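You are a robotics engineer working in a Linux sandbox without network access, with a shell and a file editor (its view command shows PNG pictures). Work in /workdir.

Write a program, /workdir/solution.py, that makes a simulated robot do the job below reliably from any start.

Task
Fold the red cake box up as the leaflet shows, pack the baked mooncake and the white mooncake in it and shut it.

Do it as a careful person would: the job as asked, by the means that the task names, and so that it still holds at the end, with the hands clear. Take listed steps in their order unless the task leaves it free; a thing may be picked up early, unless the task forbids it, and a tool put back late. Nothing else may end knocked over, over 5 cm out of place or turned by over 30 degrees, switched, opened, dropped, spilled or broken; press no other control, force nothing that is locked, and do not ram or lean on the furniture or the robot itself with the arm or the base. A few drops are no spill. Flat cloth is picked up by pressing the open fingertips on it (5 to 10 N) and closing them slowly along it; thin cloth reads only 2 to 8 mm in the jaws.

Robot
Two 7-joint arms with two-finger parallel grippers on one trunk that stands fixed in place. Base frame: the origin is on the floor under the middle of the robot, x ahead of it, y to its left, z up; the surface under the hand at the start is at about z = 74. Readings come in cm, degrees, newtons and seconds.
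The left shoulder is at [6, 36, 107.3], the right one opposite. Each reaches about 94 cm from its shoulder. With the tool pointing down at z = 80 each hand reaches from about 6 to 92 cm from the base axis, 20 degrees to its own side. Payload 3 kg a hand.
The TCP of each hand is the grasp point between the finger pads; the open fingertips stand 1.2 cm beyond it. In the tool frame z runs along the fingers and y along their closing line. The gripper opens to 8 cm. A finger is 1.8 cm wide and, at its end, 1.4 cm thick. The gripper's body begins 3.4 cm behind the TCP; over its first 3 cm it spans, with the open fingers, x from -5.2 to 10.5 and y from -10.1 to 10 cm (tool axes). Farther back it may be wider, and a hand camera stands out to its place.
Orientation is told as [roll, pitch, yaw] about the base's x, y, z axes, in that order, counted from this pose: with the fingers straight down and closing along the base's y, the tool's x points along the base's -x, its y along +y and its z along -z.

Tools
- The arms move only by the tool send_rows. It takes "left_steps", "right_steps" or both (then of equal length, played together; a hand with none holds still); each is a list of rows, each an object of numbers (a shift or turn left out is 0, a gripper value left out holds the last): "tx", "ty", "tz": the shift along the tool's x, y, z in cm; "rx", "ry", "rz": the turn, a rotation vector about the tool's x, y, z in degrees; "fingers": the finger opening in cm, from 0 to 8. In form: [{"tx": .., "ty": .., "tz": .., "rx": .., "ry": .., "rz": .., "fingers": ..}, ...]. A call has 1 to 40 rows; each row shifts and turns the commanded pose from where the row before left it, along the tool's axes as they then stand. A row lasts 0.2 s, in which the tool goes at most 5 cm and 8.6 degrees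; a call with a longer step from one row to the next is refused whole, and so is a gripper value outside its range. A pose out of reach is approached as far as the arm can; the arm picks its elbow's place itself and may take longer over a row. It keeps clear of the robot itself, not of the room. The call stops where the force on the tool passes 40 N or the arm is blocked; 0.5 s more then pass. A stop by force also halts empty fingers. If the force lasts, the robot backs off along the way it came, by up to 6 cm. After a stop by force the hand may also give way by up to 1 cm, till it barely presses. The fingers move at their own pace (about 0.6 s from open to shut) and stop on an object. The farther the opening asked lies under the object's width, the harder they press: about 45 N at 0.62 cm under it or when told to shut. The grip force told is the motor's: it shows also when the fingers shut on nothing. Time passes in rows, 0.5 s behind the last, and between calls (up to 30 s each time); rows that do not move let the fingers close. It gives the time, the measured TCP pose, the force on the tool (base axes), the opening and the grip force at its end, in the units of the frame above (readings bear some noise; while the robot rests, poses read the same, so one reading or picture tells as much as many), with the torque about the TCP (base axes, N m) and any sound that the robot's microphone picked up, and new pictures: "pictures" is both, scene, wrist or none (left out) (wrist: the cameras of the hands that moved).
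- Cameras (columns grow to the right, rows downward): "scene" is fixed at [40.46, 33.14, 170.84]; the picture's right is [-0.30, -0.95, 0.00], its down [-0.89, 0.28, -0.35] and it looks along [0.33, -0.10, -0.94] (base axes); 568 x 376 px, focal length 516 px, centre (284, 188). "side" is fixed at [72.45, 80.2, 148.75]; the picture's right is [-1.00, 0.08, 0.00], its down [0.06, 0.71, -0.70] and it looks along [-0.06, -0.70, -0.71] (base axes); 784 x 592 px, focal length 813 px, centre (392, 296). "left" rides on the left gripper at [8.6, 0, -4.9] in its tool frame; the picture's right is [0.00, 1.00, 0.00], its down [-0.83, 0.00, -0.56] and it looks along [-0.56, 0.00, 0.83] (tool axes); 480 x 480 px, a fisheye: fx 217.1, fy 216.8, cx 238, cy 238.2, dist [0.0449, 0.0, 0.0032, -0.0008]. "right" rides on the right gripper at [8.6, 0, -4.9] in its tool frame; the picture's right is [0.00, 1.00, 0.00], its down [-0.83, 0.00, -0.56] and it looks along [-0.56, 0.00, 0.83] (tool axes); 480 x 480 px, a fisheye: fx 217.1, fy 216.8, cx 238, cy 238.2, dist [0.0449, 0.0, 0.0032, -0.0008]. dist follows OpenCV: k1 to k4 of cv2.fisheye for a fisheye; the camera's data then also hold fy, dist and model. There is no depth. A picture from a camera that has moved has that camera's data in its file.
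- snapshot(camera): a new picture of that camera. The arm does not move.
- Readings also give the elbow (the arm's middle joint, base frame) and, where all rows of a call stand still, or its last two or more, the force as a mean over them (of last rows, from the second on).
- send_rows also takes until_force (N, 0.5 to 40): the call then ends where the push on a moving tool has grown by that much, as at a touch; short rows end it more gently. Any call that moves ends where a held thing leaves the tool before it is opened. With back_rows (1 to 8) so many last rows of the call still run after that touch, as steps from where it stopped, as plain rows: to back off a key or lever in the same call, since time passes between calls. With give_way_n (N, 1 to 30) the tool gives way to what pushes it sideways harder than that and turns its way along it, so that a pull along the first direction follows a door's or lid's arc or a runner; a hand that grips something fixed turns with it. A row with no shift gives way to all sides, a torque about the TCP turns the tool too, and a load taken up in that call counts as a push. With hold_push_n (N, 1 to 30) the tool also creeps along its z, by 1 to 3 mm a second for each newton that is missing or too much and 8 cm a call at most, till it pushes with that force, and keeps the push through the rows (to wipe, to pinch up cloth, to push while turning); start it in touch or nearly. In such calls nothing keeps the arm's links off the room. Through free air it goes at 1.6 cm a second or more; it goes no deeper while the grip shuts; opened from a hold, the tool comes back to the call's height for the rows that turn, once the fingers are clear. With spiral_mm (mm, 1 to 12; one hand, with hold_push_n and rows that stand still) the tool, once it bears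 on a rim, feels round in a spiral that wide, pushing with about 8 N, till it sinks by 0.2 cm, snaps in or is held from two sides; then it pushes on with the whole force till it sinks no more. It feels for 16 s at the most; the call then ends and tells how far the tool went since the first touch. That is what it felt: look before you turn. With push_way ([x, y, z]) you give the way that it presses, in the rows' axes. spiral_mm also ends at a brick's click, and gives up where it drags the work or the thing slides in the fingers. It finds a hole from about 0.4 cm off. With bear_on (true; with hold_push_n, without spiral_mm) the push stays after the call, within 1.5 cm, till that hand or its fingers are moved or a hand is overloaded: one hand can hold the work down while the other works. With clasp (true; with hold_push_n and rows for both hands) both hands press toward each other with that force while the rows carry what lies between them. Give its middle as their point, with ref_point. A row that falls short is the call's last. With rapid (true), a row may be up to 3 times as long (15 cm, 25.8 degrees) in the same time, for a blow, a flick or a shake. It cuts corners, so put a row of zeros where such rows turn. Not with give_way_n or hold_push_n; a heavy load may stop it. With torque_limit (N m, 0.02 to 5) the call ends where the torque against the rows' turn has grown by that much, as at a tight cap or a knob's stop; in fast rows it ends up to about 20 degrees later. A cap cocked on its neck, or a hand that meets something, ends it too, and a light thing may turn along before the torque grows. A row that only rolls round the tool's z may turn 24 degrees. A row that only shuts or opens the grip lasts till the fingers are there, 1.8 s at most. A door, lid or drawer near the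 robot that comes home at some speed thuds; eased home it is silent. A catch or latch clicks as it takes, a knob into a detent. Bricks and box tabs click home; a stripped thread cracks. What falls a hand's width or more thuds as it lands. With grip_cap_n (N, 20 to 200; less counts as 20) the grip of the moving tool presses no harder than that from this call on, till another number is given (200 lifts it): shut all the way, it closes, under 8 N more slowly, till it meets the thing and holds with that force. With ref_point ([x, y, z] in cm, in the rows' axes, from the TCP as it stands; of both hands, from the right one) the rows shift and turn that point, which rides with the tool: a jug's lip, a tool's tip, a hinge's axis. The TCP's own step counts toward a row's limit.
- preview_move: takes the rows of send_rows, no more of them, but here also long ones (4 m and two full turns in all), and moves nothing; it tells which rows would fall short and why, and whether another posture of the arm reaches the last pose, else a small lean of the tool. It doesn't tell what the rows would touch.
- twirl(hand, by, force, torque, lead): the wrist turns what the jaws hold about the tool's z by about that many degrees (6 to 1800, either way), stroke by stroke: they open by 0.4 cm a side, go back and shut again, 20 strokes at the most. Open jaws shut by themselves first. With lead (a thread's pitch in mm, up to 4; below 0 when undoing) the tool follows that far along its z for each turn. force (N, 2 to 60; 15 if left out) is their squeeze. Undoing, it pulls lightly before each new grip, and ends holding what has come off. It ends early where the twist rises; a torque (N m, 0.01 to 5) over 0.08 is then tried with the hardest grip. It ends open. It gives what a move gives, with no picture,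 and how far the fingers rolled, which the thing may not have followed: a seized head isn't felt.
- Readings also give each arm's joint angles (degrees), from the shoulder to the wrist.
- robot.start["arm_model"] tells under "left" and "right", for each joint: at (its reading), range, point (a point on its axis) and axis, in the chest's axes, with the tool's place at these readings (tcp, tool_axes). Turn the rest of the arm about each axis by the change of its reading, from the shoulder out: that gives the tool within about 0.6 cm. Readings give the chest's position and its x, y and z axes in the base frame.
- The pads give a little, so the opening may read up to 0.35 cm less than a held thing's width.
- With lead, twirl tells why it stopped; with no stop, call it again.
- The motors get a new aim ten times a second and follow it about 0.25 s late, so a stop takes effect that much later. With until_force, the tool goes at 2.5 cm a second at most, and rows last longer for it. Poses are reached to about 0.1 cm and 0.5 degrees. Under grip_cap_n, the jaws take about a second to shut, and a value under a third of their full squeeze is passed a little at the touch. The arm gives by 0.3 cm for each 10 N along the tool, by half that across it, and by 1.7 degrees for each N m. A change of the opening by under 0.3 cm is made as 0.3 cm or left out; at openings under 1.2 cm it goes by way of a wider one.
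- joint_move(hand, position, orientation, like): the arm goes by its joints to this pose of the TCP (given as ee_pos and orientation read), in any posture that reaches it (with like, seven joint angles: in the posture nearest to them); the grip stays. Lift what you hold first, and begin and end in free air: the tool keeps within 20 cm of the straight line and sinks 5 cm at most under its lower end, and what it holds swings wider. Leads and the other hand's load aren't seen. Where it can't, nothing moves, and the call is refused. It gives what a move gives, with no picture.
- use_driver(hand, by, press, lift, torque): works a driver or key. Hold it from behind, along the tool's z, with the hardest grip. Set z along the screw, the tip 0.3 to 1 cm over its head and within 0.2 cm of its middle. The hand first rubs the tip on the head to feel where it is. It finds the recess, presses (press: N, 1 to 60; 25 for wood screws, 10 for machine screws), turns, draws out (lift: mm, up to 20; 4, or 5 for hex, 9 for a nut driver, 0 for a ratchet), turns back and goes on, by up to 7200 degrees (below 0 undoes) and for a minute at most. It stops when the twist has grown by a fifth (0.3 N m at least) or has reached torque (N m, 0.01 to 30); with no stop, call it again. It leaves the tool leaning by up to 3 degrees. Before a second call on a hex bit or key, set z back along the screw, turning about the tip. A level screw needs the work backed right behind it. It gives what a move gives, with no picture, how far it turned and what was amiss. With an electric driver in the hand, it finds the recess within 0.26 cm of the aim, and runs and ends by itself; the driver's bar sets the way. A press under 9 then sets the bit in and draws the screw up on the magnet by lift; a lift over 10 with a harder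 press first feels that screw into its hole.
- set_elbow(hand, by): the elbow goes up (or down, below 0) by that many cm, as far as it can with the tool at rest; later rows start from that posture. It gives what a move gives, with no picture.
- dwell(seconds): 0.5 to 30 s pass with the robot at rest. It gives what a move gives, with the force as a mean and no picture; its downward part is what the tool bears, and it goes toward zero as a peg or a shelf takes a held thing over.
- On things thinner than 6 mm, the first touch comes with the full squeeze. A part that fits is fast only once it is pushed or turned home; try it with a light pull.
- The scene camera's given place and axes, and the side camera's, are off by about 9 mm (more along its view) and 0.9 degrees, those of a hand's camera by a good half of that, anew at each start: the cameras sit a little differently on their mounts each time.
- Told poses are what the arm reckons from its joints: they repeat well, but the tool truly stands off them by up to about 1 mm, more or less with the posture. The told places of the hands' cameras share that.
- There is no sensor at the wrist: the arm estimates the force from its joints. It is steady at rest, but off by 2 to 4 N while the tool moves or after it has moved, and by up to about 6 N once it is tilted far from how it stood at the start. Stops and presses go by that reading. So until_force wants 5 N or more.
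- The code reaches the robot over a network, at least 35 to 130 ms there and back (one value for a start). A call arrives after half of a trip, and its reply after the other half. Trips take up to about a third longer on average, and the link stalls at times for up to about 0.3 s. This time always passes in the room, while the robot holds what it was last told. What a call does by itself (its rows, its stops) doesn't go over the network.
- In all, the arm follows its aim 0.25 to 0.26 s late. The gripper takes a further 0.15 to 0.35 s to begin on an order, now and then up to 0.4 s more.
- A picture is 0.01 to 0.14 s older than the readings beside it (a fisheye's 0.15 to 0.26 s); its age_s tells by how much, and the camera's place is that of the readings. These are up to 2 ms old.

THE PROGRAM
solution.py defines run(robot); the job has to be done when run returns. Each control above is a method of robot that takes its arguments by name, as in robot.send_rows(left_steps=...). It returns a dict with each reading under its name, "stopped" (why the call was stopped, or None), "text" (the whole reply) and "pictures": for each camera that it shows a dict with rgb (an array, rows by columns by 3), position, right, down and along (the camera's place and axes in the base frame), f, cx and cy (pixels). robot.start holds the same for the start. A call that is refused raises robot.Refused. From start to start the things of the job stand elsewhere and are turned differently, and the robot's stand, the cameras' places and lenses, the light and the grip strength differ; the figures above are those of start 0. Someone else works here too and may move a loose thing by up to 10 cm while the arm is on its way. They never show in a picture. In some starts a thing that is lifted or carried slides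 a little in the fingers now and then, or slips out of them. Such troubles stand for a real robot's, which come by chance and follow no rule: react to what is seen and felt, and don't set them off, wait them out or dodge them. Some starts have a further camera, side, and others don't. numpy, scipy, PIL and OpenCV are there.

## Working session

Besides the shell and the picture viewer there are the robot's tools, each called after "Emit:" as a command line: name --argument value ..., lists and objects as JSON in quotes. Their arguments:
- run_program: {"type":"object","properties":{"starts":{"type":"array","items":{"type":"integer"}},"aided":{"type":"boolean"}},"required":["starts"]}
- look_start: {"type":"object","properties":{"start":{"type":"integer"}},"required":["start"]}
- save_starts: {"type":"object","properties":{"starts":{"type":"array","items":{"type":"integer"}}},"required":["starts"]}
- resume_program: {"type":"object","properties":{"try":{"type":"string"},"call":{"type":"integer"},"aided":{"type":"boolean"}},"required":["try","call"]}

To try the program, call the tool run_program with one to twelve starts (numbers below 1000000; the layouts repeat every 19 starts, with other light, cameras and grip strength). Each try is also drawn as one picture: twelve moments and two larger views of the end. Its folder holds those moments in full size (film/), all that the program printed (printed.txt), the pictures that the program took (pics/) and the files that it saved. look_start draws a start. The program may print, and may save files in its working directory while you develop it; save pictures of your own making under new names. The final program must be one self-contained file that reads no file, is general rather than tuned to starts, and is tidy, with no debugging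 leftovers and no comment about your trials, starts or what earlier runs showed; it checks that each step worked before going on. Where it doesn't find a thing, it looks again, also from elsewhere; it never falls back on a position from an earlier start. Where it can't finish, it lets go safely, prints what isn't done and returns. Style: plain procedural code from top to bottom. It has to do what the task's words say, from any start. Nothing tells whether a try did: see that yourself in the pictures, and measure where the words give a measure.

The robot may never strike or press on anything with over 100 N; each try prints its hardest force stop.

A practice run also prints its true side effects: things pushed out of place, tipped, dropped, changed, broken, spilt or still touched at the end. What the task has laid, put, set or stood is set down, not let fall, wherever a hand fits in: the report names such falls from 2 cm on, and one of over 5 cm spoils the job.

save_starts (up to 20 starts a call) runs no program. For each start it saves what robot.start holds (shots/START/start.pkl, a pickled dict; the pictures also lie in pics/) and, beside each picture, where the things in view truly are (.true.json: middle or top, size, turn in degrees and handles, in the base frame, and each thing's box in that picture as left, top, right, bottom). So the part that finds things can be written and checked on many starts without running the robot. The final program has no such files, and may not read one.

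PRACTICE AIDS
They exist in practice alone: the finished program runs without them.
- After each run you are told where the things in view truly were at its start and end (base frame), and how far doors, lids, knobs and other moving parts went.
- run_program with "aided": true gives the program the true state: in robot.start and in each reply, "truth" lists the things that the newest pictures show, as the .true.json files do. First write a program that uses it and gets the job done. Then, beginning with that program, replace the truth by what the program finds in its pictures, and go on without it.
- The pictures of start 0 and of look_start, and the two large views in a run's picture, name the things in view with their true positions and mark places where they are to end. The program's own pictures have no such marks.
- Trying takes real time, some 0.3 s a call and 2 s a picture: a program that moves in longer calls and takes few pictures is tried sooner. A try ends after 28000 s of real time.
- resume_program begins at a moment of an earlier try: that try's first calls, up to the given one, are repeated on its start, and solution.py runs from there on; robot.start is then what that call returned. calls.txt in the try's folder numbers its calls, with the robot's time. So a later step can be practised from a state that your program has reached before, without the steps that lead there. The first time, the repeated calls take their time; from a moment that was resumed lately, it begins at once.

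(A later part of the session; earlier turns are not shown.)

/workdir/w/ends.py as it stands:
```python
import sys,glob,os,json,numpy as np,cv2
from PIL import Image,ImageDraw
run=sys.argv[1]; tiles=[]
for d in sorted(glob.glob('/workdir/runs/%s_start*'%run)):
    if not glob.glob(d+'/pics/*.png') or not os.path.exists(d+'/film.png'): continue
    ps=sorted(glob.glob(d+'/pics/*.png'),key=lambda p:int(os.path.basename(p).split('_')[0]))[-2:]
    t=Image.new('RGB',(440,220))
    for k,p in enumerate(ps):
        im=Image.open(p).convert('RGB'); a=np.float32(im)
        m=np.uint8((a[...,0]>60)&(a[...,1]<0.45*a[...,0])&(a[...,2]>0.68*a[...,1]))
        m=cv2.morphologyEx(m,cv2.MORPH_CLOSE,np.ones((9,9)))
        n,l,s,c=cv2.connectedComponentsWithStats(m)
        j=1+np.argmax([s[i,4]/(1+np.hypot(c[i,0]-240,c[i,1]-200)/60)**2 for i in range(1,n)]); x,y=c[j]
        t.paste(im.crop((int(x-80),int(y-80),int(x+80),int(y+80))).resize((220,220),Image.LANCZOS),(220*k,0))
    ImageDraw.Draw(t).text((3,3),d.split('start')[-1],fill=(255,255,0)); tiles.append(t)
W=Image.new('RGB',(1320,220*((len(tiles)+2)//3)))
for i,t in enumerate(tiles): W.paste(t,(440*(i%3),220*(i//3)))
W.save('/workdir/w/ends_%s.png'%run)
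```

View /workdir/w/ends_069.png

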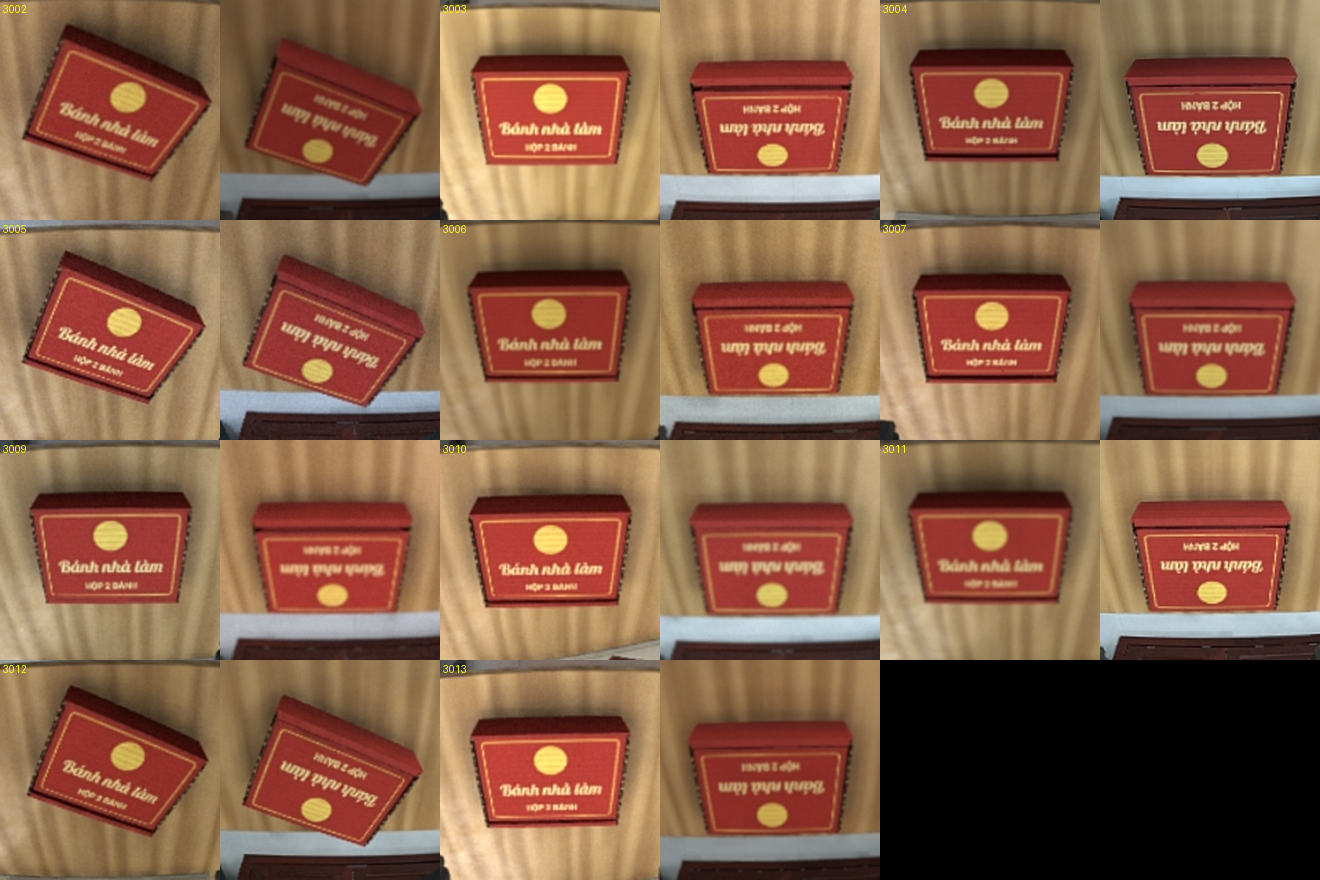

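Emit:
run_program --starts '[3014,3015,3016,3017,3018,3019,3020,3027]' --aided false

```text
start 3014: the program ran to its end; ended at 1040 s after 448 calls; force stops 0; side effects: none; picture: runs/070_start3014/film.png
truly, at the start (base frame, cm): red cake box middle [54.3, 3.5, 74.1], turned -60.0 degrees; baked mooncake middle [80.3, 39.6, 76.1], turned 123.0 degrees; red cake box inside top [54.4, 3.6, 74.3], turned -60.0 degrees; white mooncake middle [82.4, 30.8, 76.1], turned 123.0 degrees; red cake box right side middle [59.8, -6.1, 74.1], turned to 0.0 degrees (shut 90.0, open 0.0); cake box leaflet middle [81.8, -6.6, 87.3], turned -137.0 degrees; red cake box right back ear middle [67.6, -1.6, 74.1], turned to 0.0 degrees (shut 90.0, open 0.0); red cake box right front ear middle [51.8, -10.7, 74.1], turned to -0.0 degrees (shut 90.0, open 0.0); red cake box back wall middle [62.1, 8.0, 74.1], turned to -0.0 degrees (shut 90.0, open 0.0); red cake box front wall middle [46.4, -1.1, 74.1], turned to -0.0 degrees (shut 90.0, open 0.0); red cake box wall top middle [44.0, -2.4, 74.1], turned to -0.0 degrees (shut 90.0, open 0.0); red cake box right lid wing middle [74.8, 3.8, 74.1], turned to 0.0 degrees (shut 90.0, open 0.0); red cake box inner wall middle [41.7, -3.8, 74.1], turned to 0.0 degrees (shut 90.0, open 0.0); red cake box lid middle [69.5, 12.3, 74.1], turned to -0.0 degrees (shut 90.0, open 0.0); red cake box left side middle [48.7, 13.1, 74.1], turned to 0.0 degrees (shut 90.0, open 0.0); red cake box left back ear middle [56.6, 17.5, 74.1], turned to 0.0 degrees (shut 90.0, open 0.0)
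truly, at the end (base frame, cm): red cake box middle [54.1, 19.8, 74.1], turned 20.0 degrees; baked mooncake middle [50.8, 18.9, 75.6], turned 140.0 degrees; red cake box inside top [54.0, 19.9, 74.3], turned 20.0 degrees; white mooncake middle [57.8, 21.3, 75.6], turned 147.0 degrees
truly, parts that move: red cake box right side turns from 90 (shut) to 0 (open) degrees: 0 at the start, 0 to 143.3 on the way, 89.9 at the end; red cake box right back ear turns from 90 (shut) to 0 (open) degrees: 0 at the start, -18.3 to 172 on the way, 89.5 at the end; red cake box right front ear turns from 90 (shut) to 0 (open) degrees: -0 at the start, -18.4 to 152 on the way, 89.6 at the end; red cake box back wall turns from 90 (shut) to 0 (open) degrees: -0 at the start, -0 to 90.5 on the way, 89.3 at the end; red cake box front wall turns from 90 (shut) to 0 (open) degrees: -0 at the start, -0 to 91.4 on the way, 89.5 at the end; red cake box wall top turns from 90 (shut) to 0 (open) degrees: -0 at the start, -0.1 to 97.6 on the way, 81.1 at the end; red cake box right lid wing turns from 90 (shut) to 0 (open) degrees: 0 at the start, 0 to 172 on the way, 98.4 at the end; red cake box inner wall turns from 90 (shut) to 0 (open) degrees: 0 at the start, 0 to 106.4 on the way, 97.9 at the end
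The box is folded, packed and shut.

start 3015: the program ran to its end; ended at 947 s after 413 calls; force stops 0; side effects: none; picture: runs/070_start3015/film.png
truly, at the start (base frame, cm): red cake box middle [49.4, -31.2, 74.1], turned 94.0 degrees; baked mooncake middle [90.2, -31.5, 76.1], turned 7.0 degrees; red cake box inside top [49.2, -31.2, 74.3], turned 94.0 degrees; white mooncake middle [81.4, -29.5, 76.1], turned 7.0 degrees; red cake box left back ear middle [41.2, -42.8, 74.1], turned to 0.0 degrees (shut 90.0, open 0.0); red cake box left side middle [50.2, -42.2, 74.1], turned to 0.0 degrees (shut 90.0, open 0.0); red cake box left lid wing middle [32.2, -42.4, 74.1], turned to 0.0 degrees (shut 90.0, open 0.0); cake box leaflet middle [56.8, -61.5, 87.3], turned -162.0 degrees; red cake box back wall middle [40.3, -31.8, 74.1], turned to -0.0 degrees (shut 90.0, open 0.0); red cake box lid middle [31.8, -32.4, 74.1], turned to -0.0 degrees (shut 90.0, open 0.0); red cake box left front ear middle [59.4, -41.5, 74.1], turned to -0.0 degrees (shut 90.0, open 0.0); red cake box front wall middle [58.4, -30.5, 74.1], turned to -0.0 degrees (shut 90.0, open 0.0); red cake box lid flap middle [23.7, -33.0, 74.1], turned to 0.0 degrees (shut 90.0, open 0.0); red cake box wall top middle [61.2, -30.3, 74.1], turned to -0.0 degrees (shut 90.0, open 0.0); red cake box right back ear middle [39.6, -20.8, 74.1], turned to 0.0 degrees (shut 90.0, open 0.0); red cake box right lid wing middle [30.8, -22.5, 74.1], turned to 0.0 degrees (shut 90.0, open 0.0)
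truly, at the end (base frame, cm): red cake box middle [52.9, -24.5, 74.1], turned 0.0 degrees; baked mooncake middle [49.4, -24.0, 75.6], turned 6.0 degrees; red cake box inside top [52.9, -24.3, 74.3], turned 0.0 degrees; white mooncake middle [56.8, -24.2, 75.6], turned 3.0 degrees; cake box leaflet middle [56.8, -61.5, 87.3], turned -162.0 degrees; red cake box wall top middle [52.9, -30.8, 79.0], turned to 82.7 degrees (shut 90.0, open 0.0); red cake box left front ear middle [47.2, -30.8, 76.6], turned to 89.6 degrees (shut 90.0, open 0.0); red cake box front wall middle [52.9, -31.1, 76.6], turned to 89.4 degrees (shut 90.0, open 0.0)
truly, parts that move: red cake box left back ear turns from 90 (shut) to 0 (open) degrees: 0 at the start, -28.8 to 172 on the way, 89.5 at the end; red cake box left side turns from 90 (shut) to 0 (open) degrees: 0 at the start, 0 to 147.5 on the way, 89.3 at the end; red cake box left lid wing turns from 90 (shut) to 0 (open) degrees: 0 at the start, 0 to 172 on the way, 93.9 at the end; red cake box back wall turns from 90 (shut) to 0 (open) degrees: -0 at the start, -0 to 90.5 on the way, 89.4 at the end; red cake box lid turns from 90 (shut) to 0 (open) degrees: -0 at the start, -1.3 to 92.2 on the way, 92.2 at the end; red cake box left front ear turns from 90 (shut) to 0 (open) degrees: -0 at the start, -28.9 to 155.5 on the way, 89.6 at the end; red cake box front wall turns from 90 (shut) to 0 (open) degrees: -0 at the start, -0 to 91.3 on the way, 89.4 at the end; red cake box lid flap turns from 90 (shut) to 0 (open) degrees: 0 at the start, 0 to 110.4 on the way, 87.9 at the end
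The box is folded, packed and shut.

start 3016: the program ran to its end; ended at 945 s after 409 calls; force stops 0; side effects: none; picture: runs/070_start3016/film.png
truly, at the start (base frame, cm): red cake box middle [57.8, -19.3, 74.1], turned 93.0 degrees; baked mooncake middle [88.3, -30.1, 76.1], turned -90.0 degrees; red cake box inside top [57.6, -19.3, 74.3], turned 93.0 degrees; white mooncake middle [91.4, -21.6, 76.1], turned -90.0 degrees; cake box leaflet middle [60.3, -53.8, 87.3], turned 169.0 degrees; red cake box left back ear middle [49.4, -30.9, 74.1], turned to 0.0 degrees (shut 90.0, open 0.0); red cake box left lid wing middle [40.5, -30.3, 74.1], turned to 0.0 degrees (shut 90.0, open 0.0); red cake box left side middle [58.4, -30.4, 74.1], turned to 0.0 degrees (shut 90.0, open 0.0); red cake box right lid wing middle [39.3, -10.4, 74.1], turned to 0.0 degrees (shut 90.0, open 0.0); red cake box right back ear middle [48.1, -8.8, 74.1], turned to 0.0 degrees (shut 90.0, open 0.0); red cake box right side middle [57.1, -8.3, 74.1], turned to -0.0 degrees (shut 90.0, open 0.0); red cake box left front ear middle [67.7, -29.8, 74.1], turned to -0.0 degrees (shut 90.0, open 0.0); red cake box back wall middle [48.7, -19.9, 74.1], turned to -0.0 degrees (shut 90.0, open 0.0); red cake box lid middle [40.2, -20.4, 74.1], turned to -0.0 degrees (shut 90.0, open 0.0); red cake box lid flap middle [32.1, -20.8, 74.1], turned to 0.0 degrees (shut 90.0, open 0.0); red cake box right front ear middle [66.4, -7.8, 74.1], turned to -0.0 degrees (shut 90.0, open 0.0)
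truly, at the end (base frame, cm): red cake box middle [52.8, -19.1, 74.1], turned 0.0 degrees; baked mooncake middle [49.1, -19.0, 75.6], turned -94.0 degrees; red cake box inside top [52.8, -18.9, 74.3], turned 0.0 degrees; white mooncake middle [56.4, -19.1, 75.6], turned -105.0 degrees; cake box leaflet middle [60.3, -53.9, 87.3], turned 169.0 degrees; red cake box wall top middle [52.7, -25.4, 79.0], turned to 82.0 degrees (shut 90.0, open 0.0); red cake box left front ear middle [47.0, -25.4, 76.6], turned to 89.6 degrees (shut 90.0, open 0.0); red cake box front wall middle [52.7, -25.8, 76.6], turned to 89.5 degrees (shut 90.0, open 0.0)
truly, parts that move: red cake box left back ear turns from 90 (shut) to 0 (open) degrees: 0 at the start, -22.2 to 172 on the way, 89.4 at the end; red cake box left lid wing turns from 90 (shut) to 0 (open) degrees: 0 at the start, 0 to 172 on the way, 95.1 at the end; red cake box left side turns from 90 (shut) to 0 (open) degrees: 0 at the start, 0 to 144.8 on the way, 89.9 at the end; red cake box right lid wing turns from 90 (shut) to 0 (open) degrees: 0 at the start, 0 to 172 on the way, 94.8 at the end; red cake box right back ear turns from 90 (shut) to 0 (open) degrees: 0 at the start, -18.2 to 171.5 on the way, 89.4 at the end; red cake box right side turns from 90 (shut) to 0 (open) degrees: -0 at the start, -0 to 143.2 on the way, 90.6 at the end; red cake box left front ear turns from 90 (shut) to 0 (open) degrees: -0 at the start, -22.2 to 156.2 on the way, 89.6 at the end; red cake box back wall turns from 90 (shut) to 0 (open) degrees: -0 at the start, -0 to 90.5 on the way, 87.4 at the end
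The box is folded, packed and shut.

start 3017: the program ran to its end; ended at 1016 s after 438 calls; force stops 0; side effects: none; picture: runs/070_start3017/film.png
truly, at the start (base frame, cm): red cake box middle [57.4, -14.0, 74.1], turned -103.0 degrees; baked mooncake middle [92.6, -15.5, 76.1], turned 94.0 degrees; red cake box inside top [57.6, -14.0, 74.3], turned -103.0 degrees; white mooncake middle [90.1, -24.1, 76.1], turned 94.0 degrees; red cake box right front ear middle [45.9, -22.6, 74.1], turned to -0.0 degrees (shut 90.0, open 0.0); red cake box right side middle [54.8, -24.7, 74.1], turned to 0.0 degrees (shut 90.0, open 0.0); cake box leaflet middle [68.3, -42.2, 87.3], turned 179.0 degrees; red cake box right back ear middle [63.6, -26.8, 74.1], turned to 0.0 degrees (shut 90.0, open 0.0); red cake box front wall middle [48.6, -11.8, 74.1], turned to -0.0 degrees (shut 90.0, open 0.0); red cake box wall top middle [45.9, -11.2, 74.1], turned to -0.0 degrees (shut 90.0, open 0.0); red cake box inner wall middle [43.3, -10.6, 74.1], turned to 0.0 degrees (shut 90.0, open 0.0); red cake box left front ear middle [51.0, -1.1, 74.1], turned to -0.0 degrees (shut 90.0, open 0.0); red cake box back wall middle [66.3, -16.1, 74.1], turned to -0.0 degrees (shut 90.0, open 0.0); red cake box right lid wing middle [72.5, -27.9, 74.1], turned to 0.0 degrees (shut 90.0, open 0.0); red cake box left side middle [60.0, -3.2, 74.1], turned to 0.0 degrees (shut 90.0, open 0.0); red cake box lid middle [74.6, -18.1, 74.1], turned to -0.0 degrees (shut 90.0, open 0.0)
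truly, at the end (base frame, cm): red cake box middle [52.9, -9.3, 74.1], turned 0.0 degrees; baked mooncake middle [49.3, -9.0, 75.6], turned 75.0 degrees; red cake box inside top [52.9, -9.2, 74.3], turned 0.0 degrees; white mooncake middle [56.7, -9.0, 75.6], turned 83.0 degrees; cake box leaflet middle [68.3, -42.3, 87.3], turned 179.0 degrees; red cake box wall top middle [53.0, -15.7, 79.0], turned to 80.4 degrees (shut 90.0, open 0.0); red cake box left front ear middle [47.3, -15.7, 76.5], turned to 89.6 degrees (shut 90.0, open 0.0)
truly, parts that move: red cake box right front ear turns from 90 (shut) to 0 (open) degrees: -0 at the start, -24.6 to 154.5 on the way, 89.6 at the end; red cake box right side turns from 90 (shut) to 0 (open) degrees: 0 at the start, 0 to 145.7 on the way, 89.2 at the end; red cake box right back ear turns from 90 (shut) to 0 (open) degrees: 0 at the start, -24.5 to 172 on the way, 89.5 at the end; red cake box front wall turns from 90 (shut) to 0 (open) degrees: -0 at the start, -0 to 91.4 on the way, 89.5 at the end; red cake box wall top turns from 90 (shut) to 0 (open) degrees: -0 at the start, -0 to 98.1 on the way, 80.4 at the end; red cake box inner wall turns from 90 (shut) to 0 (open) degrees: 0 at the start, 0 to 106.6 on the way, 98.6 at the end; red cake box left front ear turns from 90 (shut) to 0 (open) degrees: -0 at the start, -18.1 to 154.7 on the way, 89.6 at the end; red cake box back wall turns from 90 (shut) to 0 (open) degrees: -0 at the start, -0 to 90.5 on the way, 89.1 at the end
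The box is folded, packed and shut.

start 3018: the program ran to its end; ended at 1053 s after 434 calls; force stops 0; side effects: none; picture: runs/070_start3018/film.png
truly, at the start (base frame, cm): red cake box middle [48.0, 9.9, 74.1], turned -62.0 degrees; baked mooncake middle [85.1, 31.7, 76.1], turned -70.0 degrees; red cake box inside top [48.1, 10.0, 74.3], turned -62.0 degrees; white mooncake middle [85.2, 40.7, 76.1], turned -70.0 degrees; red cake box right front ear middle [44.9, -4.2, 74.1], turned to -0.0 degrees (shut 90.0, open 0.0); red cake box inner wall middle [35.1, 3.2, 74.1], turned to 0.0 degrees (shut 90.0, open 0.0); red cake box wall top middle [37.5, 4.4, 74.1], turned to -0.0 degrees (shut 90.0, open 0.0); red cake box front wall middle [39.9, 5.7, 74.1], turned to -0.0 degrees (shut 90.0, open 0.0); red cake box right side middle [53.1, 0.1, 74.1], turned to 0.0 degrees (shut 90.0, open 0.0); red cake box left lid wing middle [59.2, 27.0, 74.1], turned to 0.0 degrees (shut 90.0, open 0.0); red cake box left back ear middle [50.8, 23.9, 74.1], turned to 0.0 degrees (shut 90.0, open 0.0); red cake box left front ear middle [34.7, 15.4, 74.1], turned to -0.0 degrees (shut 90.0, open 0.0); red cake box right back ear middle [61.1, 4.3, 74.1], turned to 0.0 degrees (shut 90.0, open 0.0); red cake box left side middle [42.8, 19.7, 74.1], turned to -0.0 degrees (shut 90.0, open 0.0); red cake box back wall middle [56.0, 14.1, 74.1], turned to -0.0 degrees (shut 90.0, open 0.0); red cake box lid middle [63.6, 18.0, 74.1], turned to -0.0 degrees (shut 90.0, open 0.0)
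truly, at the end (base frame, cm): red cake box middle [53.9, 19.7, 74.1], turned 20.0 degrees; baked mooncake middle [50.6, 18.8, 75.6], turned -46.0 degrees; red cake box inside top [53.9, 19.9, 74.3], turned 20.0 degrees; white mooncake middle [57.5, 21.3, 75.6], turned -53.0 degrees
truly, parts that move: red cake box right front ear turns from 90 (shut) to 0 (open) degrees: -0 at the start, -16.6 to 149.5 on the way, 89.6 at the end; red cake box inner wall turns from 90 (shut) to 0 (open) degrees: 0 at the start, 0 to 107.6 on the way, 98.4 at the end; red cake box wall top turns from 90 (shut) to 0 (open) degrees: -0 at the start, -0.2 to 97.5 on the way, 80.6 at the end; red cake box front wall turns from 90 (shut) to 0 (open) degrees: -0 at the start, -0 to 91.1 on the way, 89.5 at the end; red cake box right side turns from 90 (shut) to 0 (open) degrees: 0 at the start, 0 to 142.5 on the way, 91.1 at the end; red cake box left lid wing turns from 90 (shut) to 0 (open) degrees: 0 at the start, 0 to 172 on the way, 92.4 at the end; red cake box left back ear turns from 90 (shut) to 0 (open) degrees: 0 at the start, -22 to 171.2 on the way, 89.5 at the end; red cake box left front ear turns from 90 (shut) to 0 (open) degrees: -0 at the start, -22.1 to 149.1 on the way, 89.6 at the end
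The box is folded, packed and shut.

start 3019: the program ran to its end; ended at 1011 s after 459 calls; force stops 0; side effects: none; picture: runs/070_start3019/film.png
truly, at the start (base frame, cm): red cake box middle [60.0, -2.8, 74.1], turned 78.0 degrees; baked mooncake middle [86.9, -24.6, 76.1], turned -83.0 degrees; red cake box inside top [59.9, -2.8, 74.3], turned 78.0 degrees; white mooncake middle [89.0, -15.8, 76.1], turned -83.0 degrees; cake box leaflet middle [52.7, -37.5, 87.3], turned 174.0 degrees; red cake box right back ear middle [53.5, 9.9, 74.1], turned to 0.0 degrees (shut 90.0, open 0.0); red cake box right lid wing middle [44.6, 10.7, 74.1], turned to 0.0 degrees (shut 90.0, open 0.0); red cake box right side middle [62.4, 8.0, 74.1], turned to 0.0 degrees (shut 90.0, open 0.0); red cake box back wall middle [51.1, -0.9, 74.1], turned to -0.0 degrees (shut 90.0, open 0.0); red cake box lid middle [42.8, 0.9, 74.1], turned to -0.0 degrees (shut 90.0, open 0.0); red cake box lid flap middle [34.9, 2.6, 74.1], turned to 0.0 degrees (shut 90.0, open 0.0); red cake box right front ear middle [71.4, 6.0, 74.1], turned to -0.0 degrees (shut 90.0, open 0.0); red cake box left side middle [57.7, -13.6, 74.1], turned to 0.0 degrees (shut 90.0, open 0.0); red cake box left front ear middle [66.7, -15.6, 74.1], turned to -0.0 degrees (shut 90.0, open 0.0); red cake box left lid wing middle [40.4, -8.8, 74.1], turned to 0.0 degrees (shut 90.0, open 0.0); red cake box front wall middle [68.9, -4.7, 74.1], turned to -0.0 degrees (shut 90.0, open 0.0)
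truly, at the end (base frame, cm): red cake box middle [52.8, 0.4, 74.1], turned 0.0 degrees; baked mooncake middle [49.4, 0.8, 75.6], turned -92.0 degrees; red cake box inside top [52.8, 0.6, 74.3], turned 0.0 degrees; white mooncake middle [56.5, 0.4, 75.6], turned -102.0 degrees; cake box leaflet middle [52.7, -37.5, 87.3], turned 174.0 degrees
truly, parts that move: red cake box right back ear turns from 90 (shut) to 0 (open) degrees: 0 at the start, -17.3 to 169 on the way, 89.5 at the end; red cake box right lid wing turns from 90 (shut) to 0 (open) degrees: 0 at the start, 0 to 172 on the way, 94.4 at the end; red cake box right side turns from 90 (shut) to 0 (open) degrees: 0 at the start, 0 to 142.8 on the way, 90.7 at the end; red cake box back wall turns from 90 (shut) to 0 (open) degrees: -0 at the start, -0 to 90.5 on the way, 89.1 at the end; red cake box lid turns from 90 (shut) to 0 (open) degrees: -0 at the start, -1.4 to 91.9 on the way, 91.9 at the end; red cake box lid flap turns from 90 (shut) to 0 (open) degrees: 0 at the start, 0 to 107.5 on the way, 88.2 at the end; red cake box right front ear turns from 90 (shut) to 0 (open) degrees: -0 at the start, -17.4 to 155.5 on the way, 89.6 at the end; red cake box left side turns from 90 (shut) to 0 (open) degrees: 0 at the start, 0 to 145.3 on the way, 89.3 at the end
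The box is folded, packed and shut.

start 3020: the program ran to its end; ended at 1036 s after 471 calls; force stops 0; side effects: none; picture: runs/070_start3020/film.png
truly, at the start (base frame, cm): red cake box middle [60.1, -0.4, 74.1], turned 67.0 degrees; baked mooncake middle [88.7, -8.9, 76.1], turned -58.0 degrees; red cake box inside top [59.9, -0.3, 74.3], turned 67.0 degrees; white mooncake middle [86.9, -0.1, 76.1], turned -58.0 degrees; cake box leaflet middle [60.1, -32.1, 87.3], turned -178.0 degrees; red cake box right back ear middle [56.1, 13.3, 74.1], turned to 0.0 degrees (shut 90.0, open 0.0); red cake box right side middle [64.4, 9.8, 74.1], turned to -0.0 degrees (shut 90.0, open 0.0); red cake box right lid wing middle [47.6, 15.9, 74.1], turned to 0.0 degrees (shut 90.0, open 0.0); red cake box back wall middle [51.7, 3.2, 74.1], turned to -0.0 degrees (shut 90.0, open 0.0); red cake box right front ear middle [72.9, 6.1, 74.1], turned to -0.0 degrees (shut 90.0, open 0.0); red cake box lid middle [43.9, 6.6, 74.1], turned to -0.0 degrees (shut 90.0, open 0.0); red cake box left side middle [55.7, -10.5, 74.1], turned to -0.0 degrees (shut 90.0, open 0.0); red cake box left front ear middle [64.2, -14.2, 74.1], turned to -0.0 degrees (shut 90.0, open 0.0); red cake box front wall middle [68.4, -4.0, 74.1], turned to -0.0 degrees (shut 90.0, open 0.0); red cake box lid flap middle [36.4, 9.8, 74.1], turned to 0.0 degrees (shut 90.0, open 0.0); red cake box left back ear middle [47.4, -7.0, 74.1], turned to 0.0 degrees (shut 90.0, open 0.0)
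truly, at the end (base frame, cm): red cake box middle [53.2, 0.5, 74.1], turned 0.0 degrees; baked mooncake middle [49.5, 0.8, 75.6], turned -74.0 degrees; red cake box inside top [53.2, 0.7, 74.3], turned 0.0 degrees; white mooncake middle [56.9, 0.9, 75.6], turned -45.0 degrees; cake box leaflet middle [60.1, -32.1, 87.3], turned -178.0 degrees
truly, parts that move: red cake box right back ear turns from 90 (shut) to 0 (open) degrees: 0 at the start, -17.1 to 172 on the way, 89.4 at the end; red cake box right side turns from 90 (shut) to 0 (open) degrees: -0 at the start, -0 to 142.7 on the way, 89.4 at the end; red cake box right lid wing turns from 90 (shut) to 0 (open) degrees: 0 at the start, 0 to 172 on the way, 95.1 at the end; red cake box back wall turns from 90 (shut) to 0 (open) degrees: -0 at the start, -0 to 90.5 on the way, 87.3 at the end; red cake box right front ear turns from 90 (shut) to 0 (open) degrees: -0 at the start, -17.1 to 154.1 on the way, 89.6 at the end; red cake box lid turns from 90 (shut) to 0 (open) degrees: -0 at the start, -1.4 to 92.3 on the way, 92.3 at the end; red cake box left side turns from 90 (shut) to 0 (open) degrees: -0 at the start, -0 to 146.2 on the way, 90.3 at the end; red cake box left front ear turns from 90 (shut) to 0 (open) degrees: -0 at the start, -25.9 to 156.2 on the way, 89.6 at the end
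The box is folded, packed and shut.

start 3027: the program ran to its end; ended at 993 s after 439 calls; force stops 0; side effects: none; picture: runs/070_start3027/film.png
truly, at the start (base frame, cm): red cake box middle [49.7, -12.6, 74.2], turned -78.0 degrees; baked mooncake middle [88.5, -14.0, 76.1], turned -73.0 degrees; red cake box inside top [49.9, -12.5, 74.3], turned -78.0 degrees; white mooncake middle [88.9, -5.0, 76.1], turned -73.0 degrees; cake box leaflet middle [63.2, -40.8, 87.3], turned 168.0 degrees; red cake box right side middle [52.1, -23.4, 74.2], turned to 0.0 degrees (shut 90.0, open 0.0); red cake box left lid wing middle [65.0, 1.0, 74.2], turned to 0.0 degrees (shut 90.0, open 0.0); red cake box right back ear middle [60.9, -21.4, 74.1], turned to 0.0 degrees (shut 90.0, open 0.0); red cake box right front ear middle [43.1, -25.4, 74.2], turned to -0.0 degrees (shut 90.0, open 0.0); red cake box left back ear middle [56.1, 0.2, 74.1], turned to 0.0 degrees (shut 90.0, open 0.0); red cake box back wall middle [58.6, -10.6, 74.1], turned to 0.0 degrees (shut 90.0, open 0.0); red cake box right lid wing middle [69.3, -18.5, 74.2], turned to 0.0 degrees (shut 90.0, open 0.0); red cake box front wall middle [40.8, -14.5, 74.2], turned to -0.0 degrees (shut 90.0, open 0.0); red cake box lid flap middle [74.8, -7.0, 74.2], turned to -0.0 degrees (shut 90.0, open 0.0); red cake box lid middle [66.9, -8.8, 74.2], turned to 0.0 degrees (shut 90.0, open 0.0); red cake box wall top middle [38.2, -15.1, 74.2], turned to 0.0 degrees (shut 90.0, open 0.0)
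truly, at the end (base frame, cm): red cake box middle [52.6, 0.5, 74.1], turned 0.0 degrees; baked mooncake middle [49.4, 0.7, 75.6], turned -88.0 degrees; red cake box inside top [52.6, 0.7, 74.3], turned 0.0 degrees; white mooncake middle [56.2, 0.5, 75.6], turned -105.0 degrees; cake box leaflet middle [63.2, -40.8, 87.3], turned 168.0 degrees
truly, parts that move: red cake box right side turns from 90 (shut) to 0 (open) degrees: 0 at the start, 0 to 145.1 on the way, 90.8 at the end; red cake box left lid wing turns from 90 (shut) to 0 (open) degrees: 0 at the start, 0 to 172 on the way, 91.8 at the end; red cake box right back ear turns from 90 (shut) to 0 (open) degrees: 0 at the start, -22.8 to 171.8 on the way, 89.6 at the end; red cake box right front ear turns from 90 (shut) to 0 (open) degrees: -0 at the start, -22.8 to 153 on the way, 89.6 at the end; red cake box left back ear turns from 90 (shut) to 0 (open) degrees: 0 at the start, -20.6 to 172 on the way, 89.5 at the end; red cake box back wall turns from 90 (shut) to 0 (open) degrees: 0 at the start, 0 to 90.5 on the way, 89.2 at the end; red cake box right lid wing turns from 90 (shut) to 0 (open) degrees: 0 at the start, 0 to 172 on the way, 94.1 at the end; red cake box front wall turns from 90 (shut) to 0 (open) degrees: -0 at the start, -0 to 91.3 on the way, 89.5 at the end
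The box is folded, packed and shut.
```

```bash
cd /workdir && cmp solution.py w/sol_068.py && echo SAME && python w/ends.py 070 && ls -la w/ends_070.png && wc solution.py
```

```text
SAME
-rw-r--r-- 1 agent agent 933893 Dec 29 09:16 w/ends_070.png
 1396  8697 62955 solution.py
```

View /workdir/w/ends_070.png

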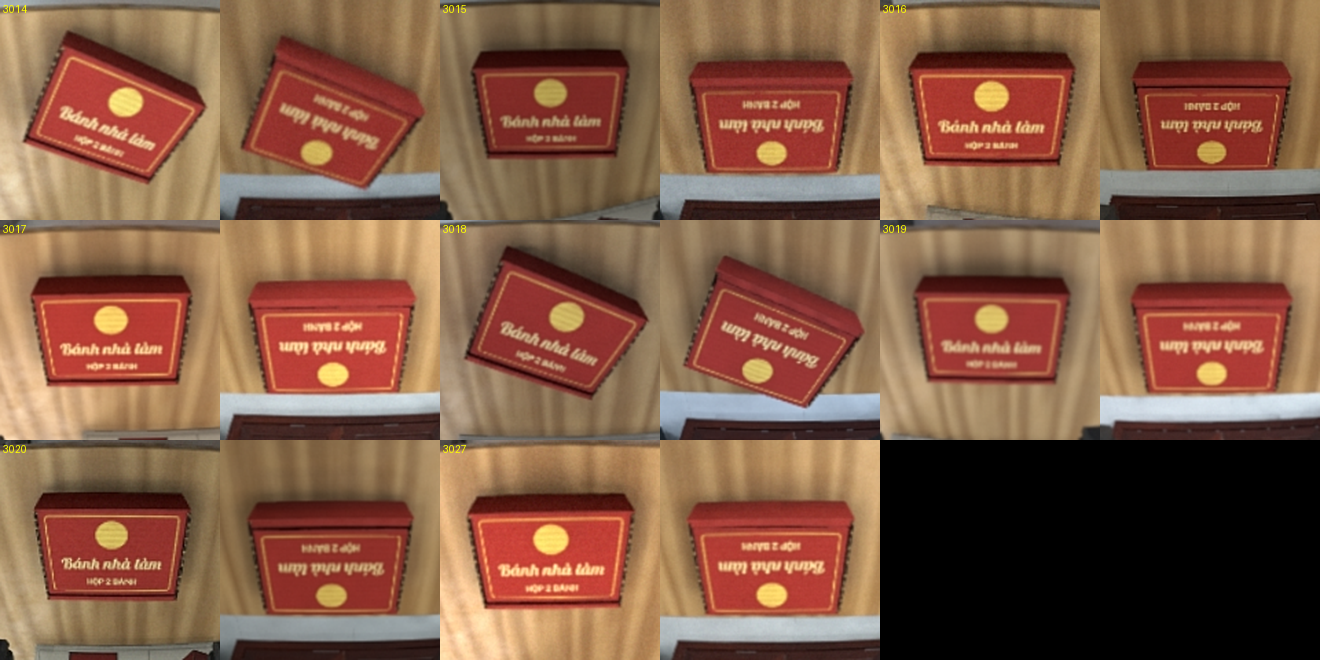

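```bash
cd /workdir && python -m py_compile solution.py && grep -n -i -E "truth|open\(|pickle|imwrite|\.save\(|debug|start [0-9]|trial|TODO" solution.py | head; sed -n 1,60p solution.py; tail -90 solution.py
```

```text
921:    todo = [hand for hand in HANDS if S['box'][kind, left * SIGN[hand]] < enough]
922:    stand_by(todo[0])
923:    for hand in todo:
931:        if hand != todo[-1]:
"""Folds the red cake box as its leaflet shows, packs the two mooncakes and shuts the lid.

Lengths are in cm and angles in degrees. The box's own frame has its origin in the middle of the floor panel,
u toward the front wall and v across. Flat panels get their first lift where they overhang the table's left edge.
"""
import cv2
import numpy as np
from scipy.ndimage import binary_fill_holes
from scipy.optimize import least_squares
from scipy.spatial.transform import Rotation as Rot

Z = np.array([0.0, 0.0, 1.0])
DOWN = np.diag([-1.0, 1.0, -1.0])
HANDS = ('left', 'right')
SIGN = {'left': 1, 'right': -1}
OTHER = {'left': 'right', 'right': 'left'}
SHOULDER = {hand: np.array([6.0, 36.0 * SIGN[hand], 107.3]) for hand in HANDS}
TIP, FINGER_HALF, FINGER_THICK, HAND_LENGTH = 1.2, 0.87, 1.4, 21.0
BODY_CORNER = np.array([-5.1, 0.0, -4.55])
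PAD, STIFFNESS = 0.35, 33.0

CARD, FLOOR_U, FLOOR_V, WALL, LID, SKIRT = 0.3, 6.65, 8.65, 4.82, 12.29, 3.95
EAR_U, WING_U, WING_V, FLAP_U = 6.32, -19.0, 8.2, -23.75
CAKES = ('baked', 'white')
CAKE_RADIUS, CAKE_HEIGHT, GRIP_RISE, BOARD = 2.7, 2.6, 0.55, 0.8
WOOD = np.array([160.0, 133.0, 94.0])


def both_sides(half):
    return half + [(a, -b) for a, b in reversed(half)]


# Each panel: its parent, a point on its crease, the way it points when flat, and its outline on the flat blank.
PANELS = {
    'floor': (None, (0, 0), (1, 0), both_sides([(-6.65, 8.65), (6.65, 8.65)])),
    'front': ('floor', (6.65, 0), (1, 0), both_sides([(6.65, 8.65), (11.46, 8.65)])),
    'top': ('front', (11.46, 0), (1, 0), both_sides([(11.46, 8.3), (12.16, 8.3)])),
    'inner': ('top', (12.16, 0), (1, 0), both_sides([(12.16, 8.3), (16.7, 8.15), (16.7, 6.4), (17.0, 6.4),
                                                     (17.0, 3.2), (16.7, 3.2)])),
    'back': ('floor', (-6.65, 0), (-1, 0), both_sides([(-6.65, 8.5), (-11.46, 8.5)])),
    'lid': ('back', (-11.46, 0), (-1, 0), both_sides([(-11.46, 8.2), (-23.75, 8.2)])),
    'flap': ('lid', (-23.75, 0), (-1, 0), both_sides([(-23.75, 7.7), (-27.73, 6.6)])),
}
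for sign in (1, -1):
    for name, parent, crease, way, shape in (
            ('side', 'floor', (0, 8.65), (0, 1), [(-6.32, 8.65), (-6.32, 13.44), (6.32, 13.44), (6.32, 8.65)]),
            ('front ear', ('side', sign), (6.32, 0), (1, 0),
             [(6.32, 8.95), (6.32, 13.25), (10.3, 13.25), (12.28, 12.3), (12.28, 8.95)]),
            ('back ear', ('side', sign), (-6.32, 0), (-1, 0),
             [(-6.32, 8.95), (-6.32, 13.25), (-10.0, 13.25), (-11.83, 12.4), (-11.83, 8.95)]),
            ('wing', 'lid', (0, 8.2), (0, 1),
             [(-23.15, 8.2), (-21.6, 12.16), (-16.6, 12.16), (-14.6, 11.2), (-13.0, 9.8), (-11.9, 8.2)])):
        mirror = np.array([1, sign])
        PANELS[name, sign] = parent, crease * mirror, way * mirror, shape * mirror

SIDES, WINGS = [('side', 1), ('side', -1)], [('wing', 1), ('wing', -1)]
EARS = [(kind, side) for kind in ('front ear', 'back ear') for side in (1, -1)]
FRONT, BACK = ['front', 'top', 'inner'], ['back', 'lid', 'flap']
CREASES = SIDES + EARS + FRONT + BACK + WINGS
RANGES = {**dict.fromkeys(CREASES, (-40, 185)), 'back': (-15, 91), 'lid': (-25, 96), 'flap': (-25, 125)}
    beyond = (model(S['box'])[1] @ u).min() - 4.3 - backer(first, 0, 52, 6)[0] @ u
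    come_in('left', backer(first, 0, 52, 6), beyond * u, 6)
    go('left', [backer(back, 3, np.interp(back, [40, 90], [52, 20]), 6) for back in sweep(first, 90, 5)], step=1.2)
    go('left', [backer(90, 18, 12, 6), backer(90, 28, 8, 5.8)], step=0.5)
    S['box'].update(back=88, lid=92, flap=87)
    idle = force('left')[2]
    go('left', [backed(42), backed(52), backed(63, -3)], step=0.3)
    if force('left')[2] > idle + 17:
        raise Trouble("the lid's wings do not go in")
    go('right', [shifted('right', 0.8 * Z + 0.3 * u), edge_at(at(10, 0, 8.5), u, 48)], step=0.6)
    go('right', [edge_at(at(10, 0, 11.3), u, 48), tucker(63, 32, 48)], step=1.5)
    go('right', [tucker(63, flap, np.interp(flap, [60, 107], [48, 22])) for flap in (*sweep(32, 108, 4), 108, 108)],
       step=0.4, turn=4)
    idle = force('left')[2]
    for lid, flap in ((67, 108), (71, 109), (75, 108), (79, 102), (82, 95)):
        p, R = backed(lid, -6)
        for ease in (0, 0.12, 0.25):
            S['aim']['left'] = measured('left')
            move({'left': [(p - ease * u, R)], 'right': [tucker(lid, flap, 22)]}, step=0.3)
            if force('left')[2] < idle + 17:
                break
        else:
            raise Trouble('the flap does not go in behind the front wall')
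    go('right', [shifted('right', 2.5 * u + 0.5 * Z), shifted('right', 2.5 * u + 3.5 * Z)], step=1)
    attempt({'right': [edge_at(at(4, 0, 9), u, 28)]}, step=1)


def shut():
    """Tucks the flap in, unless it is in, presses the lid home and pushes the box away from the table's edge."""
    tucked = S['box']['back'] + S['box']['lid'] > 160
    u = axes()[0]
    if tucked:
        travel({'left': rest_pose('left'), 'right': (*edge_at(at(4, 0, 10), u, 28), 8.0)})
    else:
        tuck()
    attempt({'right': [edge_at(at(4, 0, 5.6), u, 28)]}, step=0.3, until_force=14)
    go('right', [shifted('right', 0.8 * Z), shifted('right', 7 * Z + 3 * u), shifted('right', 9 * Z + 8 * u)], step=0.8)
    if not tucked:
        go('left', [shifted('left', 4.5 * u)], step=0.5)
        S['box'] = placed(at(4.5), S['box']['yaw'])
        go('left', [shifted('left', 3 * Z - 0.5 * u), shifted('left', 10 * Z - 8 * u)], step=1)
    S['box'].update(back=88, lid=92, flap=87)
    look(*BACK)
    if S['box']['back'] + S['box']['lid'] < 168 or any(packed_place(cake) is not None for cake in CAKES):
        raise Trouble('the lid does not stay shut')


# ---------------------------------------------------------------- the job

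# Each step: what it does, how, and the creases that may stand at any angle when it has gone wrong.
STEPS = (('finding the blank', survey, None),
         ('folding the sides up', fold_sides, SIDES + EARS),
         ('folding the ears in', fold_ears, SIDES + EARS),
         ('rolling the front wall over', roll_front, SIDES + ['front']),
         ("folding the lid's wings up", fold_wings, WINGS),
         ("folding the lid's flap up", fold_flap, ['flap']),
         ('raising the back wall', raise_back, BACK),
         ('packing the baked mooncake', lambda: pack('baked'), BACK),
         ('packing the white mooncake', lambda: pack('white'), BACK),
         ('shutting the lid', shut, BACK))


def carry_out(step, creases):
    """Does a step, trying again from a new look after any trouble. Gives the last trouble if it never worked."""
    fault = None
    for _ in range(3):
        try:
            if fault and creases:
                look(*creases)
            step()
            return None
        except (Trouble, ValueError, S['robot'].Refused) as trouble:
            fault = str(trouble)
            retreat()
    return fault


def run(robot):
    S.update(robot=robot, reply=robot.start, table=74.0, mounts={}, gains={}, cakes={}, packed={}, clicks=0)
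    S.update(out=heading(90), along=heading(0), edge=np.inf, folds={name: 0.0 for name in CREASES})
    S['aim'] = {hand: measured(hand) for hand in HANDS}
    S['box'] = {'x': 55.0, 'y': 0.0, 'yaw': 0.0, **S['folds']}
    for number, (_, step, creases) in enumerate(STEPS):
        fault = carry_out(step, creases)
        if fault:
            print('Not done: %s (%s).' % (', '.join(name for name, *_ in STEPS[number:]), fault))
            break
    else:
        print('The box is folded, packed and shut.')
    attempt({hand: route(hand, *rest_pose(hand), 35) for hand in HANDS})
```

```bash
cd /workdir && cat w/ends.py; ls; ls -d */070* */*/070* 070* 2>/dev/null | head -20
```

```text
import sys,glob,os,json,numpy as np,cv2
from PIL import Image,ImageDraw
run=sys.argv[1]; tiles=[]
for d in sorted(glob.glob('/workdir/runs/%s_start*'%run)):
    if not glob.glob(d+'/pics/*.png') or not os.path.exists(d+'/film.png'): continue
    ps=sorted(glob.glob(d+'/pics/*.png'),key=lambda p:int(os.path.basename(p).split('_')[0]))[-2:]
    t=Image.new('RGB',(440,220))
    for k,p in enumerate(ps):
        im=Image.open(p).convert('RGB'); a=np.float32(im)
        m=np.uint8((a[...,0]>60)&(a[...,1]<0.45*a[...,0])&(a[...,2]>0.68*a[...,1]))
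        m=cv2.morphologyEx(m,cv2.MORPH_CLOSE,np.ones((9,9)))
        n,l,s,c=cv2.connectedComponentsWithStats(m)
        j=1+np.argmax([s[i,4]/(1+np.hypot(c[i,0]-240,c[i,1]-200)/60)**2 for i in range(1,n)]); x,y=c[j]
        t.paste(im.crop((int(x-80),int(y-80),int(x+80),int(y+80))).resize((220,220),Image.LANCZOS),(220*k,0))
    ImageDraw.Draw(t).text((3,3),d.split('start')[-1],fill=(255,255,0)); tiles.append(t)
W=Image.new('RGB',(1320,220*((len(tiles)+2)//3)))
for i,t in enumerate(tiles): W.paste(t,(440*(i%3),220*(i//3)))
W.save('/workdir/w/ends_%s.png'%run)
__pycache__
pics
runs
s
shots
solution.py
start0
w
runs/070_start3014
runs/070_start3015
runs/070_start3016
runs/070_start3017
runs/070_start3018
runs/070_start3019
runs/070_start3020
runs/070_start3027
```

```bash
cd /workdir && grep -n "^def " solution.py | sed -n 1,200p
```

```text
29:def both_sides(half):
69:def unit(v):
74:def sin(deg):
78:def cos(deg):
82:def heading(deg):
86:def bearing(v):
90:def wrap(deg):
94:def rot(axis, deg):
98:def sweep(first, last, step):
105:def eye(view, mount=None):
112:def colours(view, places, height=0.0):
129:def grid(middle, half, step):
134:def is_red(rgb):
139:def red_patches(rgb, step):
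149:def is_wood(rgb, palest=0.8):
154:def balance(views, middle):
163:def rim(shape):
177:def model(state):
195:def shadow(origin, points):
200:def silhouette(origin, corners, places):
211:def edge_marks(view, state, reach):
243:def fit_box(views, state, free=(), cameras=(), reaches=(1.5, 0.8, 0.4, 0.4)):
276:def cover(views, state):
288:def search_box(view, state, middle):
309:def rough_fit(views, state, free=()):
333:def table_edge(views, first, last):
360:def looks_like(cake, rgb):
367:def spot_cake(view, cake, middle, half, foot=BOARD):
385:def measured(hand):
390:def force(hand):
394:def jaws(hand):
398:def shifted(hand, shift):
403:def stance(camera, toward=None, lean=0.0):
410:def rows_for(hand, way, step, turn):
425:def attempt(ways, step=4.5, turn=8.3, **options):
443:def insist(ways, **options):
450:def move(ways, **options):
456:def go(hand, way, **options):
460:def wrist_turn(hand, p, R):
468:def stretch(hand, p, R):
473:def strain(hand, p, R):
478:def route(hand, q, Q, width, clear):
494:def twist(hand):
499:def straighten(hand, p, R, inward=0.0):
512:def travel(goals, clear=10.0):
536:def rest_pose(hand):
542:def tip_corners(R, width):
547:def tip_at(point, R, width):
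553:def hold(hand, point, R, width, newtons, clear=10.0):
567:def lift(hands, height=7.0):
572:def let_go(hand, width=3.6):
578:def retreat():
595:def axes():
599:def at(a, b=0.0, z=0.0):
604:def side_toward(way):
608:def lid_point(back, lid, distance):
614:def lid_rise():
620:def picture(camera):
625:def overlook(height=28.0, swing=0.0):
637:def guesses():
643:def search():
661:def look(*creases):
683:def survey():
706:def middle_of(state):
710:def placed(middle, yaw):
714:def room(state):
720:def reach(hand, p):
724:def station(front, inside, spot=0.0, ahead=0.0, inward=20.0):
736:def passage(goal):
754:def riding(pose, way):
760:def easiest(holds, way):
765:def drag(goal):
782:def grip_side(hand, side, camera, a=0.0, lean=0.0, press=0.0, upright=91):
803:def slide(goal):
816:def bring(front, inside, spot=0.0, slack=0.9, skew=4.0, **limits):
831:def lengthwise():
838:def edge_at(point, outward, lean):
844:def pusher(hinge, outward, length, angle, lean, grab):
852:def come_in(hand, pose, offset, width):
858:def stand_by(hand):
864:def crease_right(kind, spot, hook, hinge, length, width):
887:def overfold(hand, kind, spot, hinge, length, width, last):
912:def fold_pair(kind, front, spot, hook, hinge, length, width, last, enough):
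940:def fold_sides():
944:def ear_peg(end, side, angle, R):
956:def ear(end, side):
960:def sweep_ear(hand, end, side, R, first, last):
968:def fold_ears():
994:def roller(camera, a, z, tilt, width):
1001:def roll(held, camera):
1020:def press_in(camera):
1033:def roll_front():
1064:def fold_wings():
1068:def fold_flap():
1088:def hang_lid(slack, skew):
1094:def raise_back():
1121:def reaching(hand, p):
1131:def view_of(hand, p):
1142:def find_cake(cake):
1159:def footing(view, place):
1167:def inside_box(place):
1172:def pinch(hand):
1190:def holding(hand, cake):
1198:def pick(hand, cake):
1218:def carry(hand, cake, p, R, height):
1231:def set_down(hand, cake, slot, tilt):
1255:def packed_place(cake):
1261:def pack(cake):
1277:def backer(back, lid, lean, distance):
1285:def backed(lid, lean=0.0):
1291:def tucker(lid, flap, lean):
1300:def tuck():
1334:def shut():
1369:def carry_out(step, creases):
1384:def run(robot):
```

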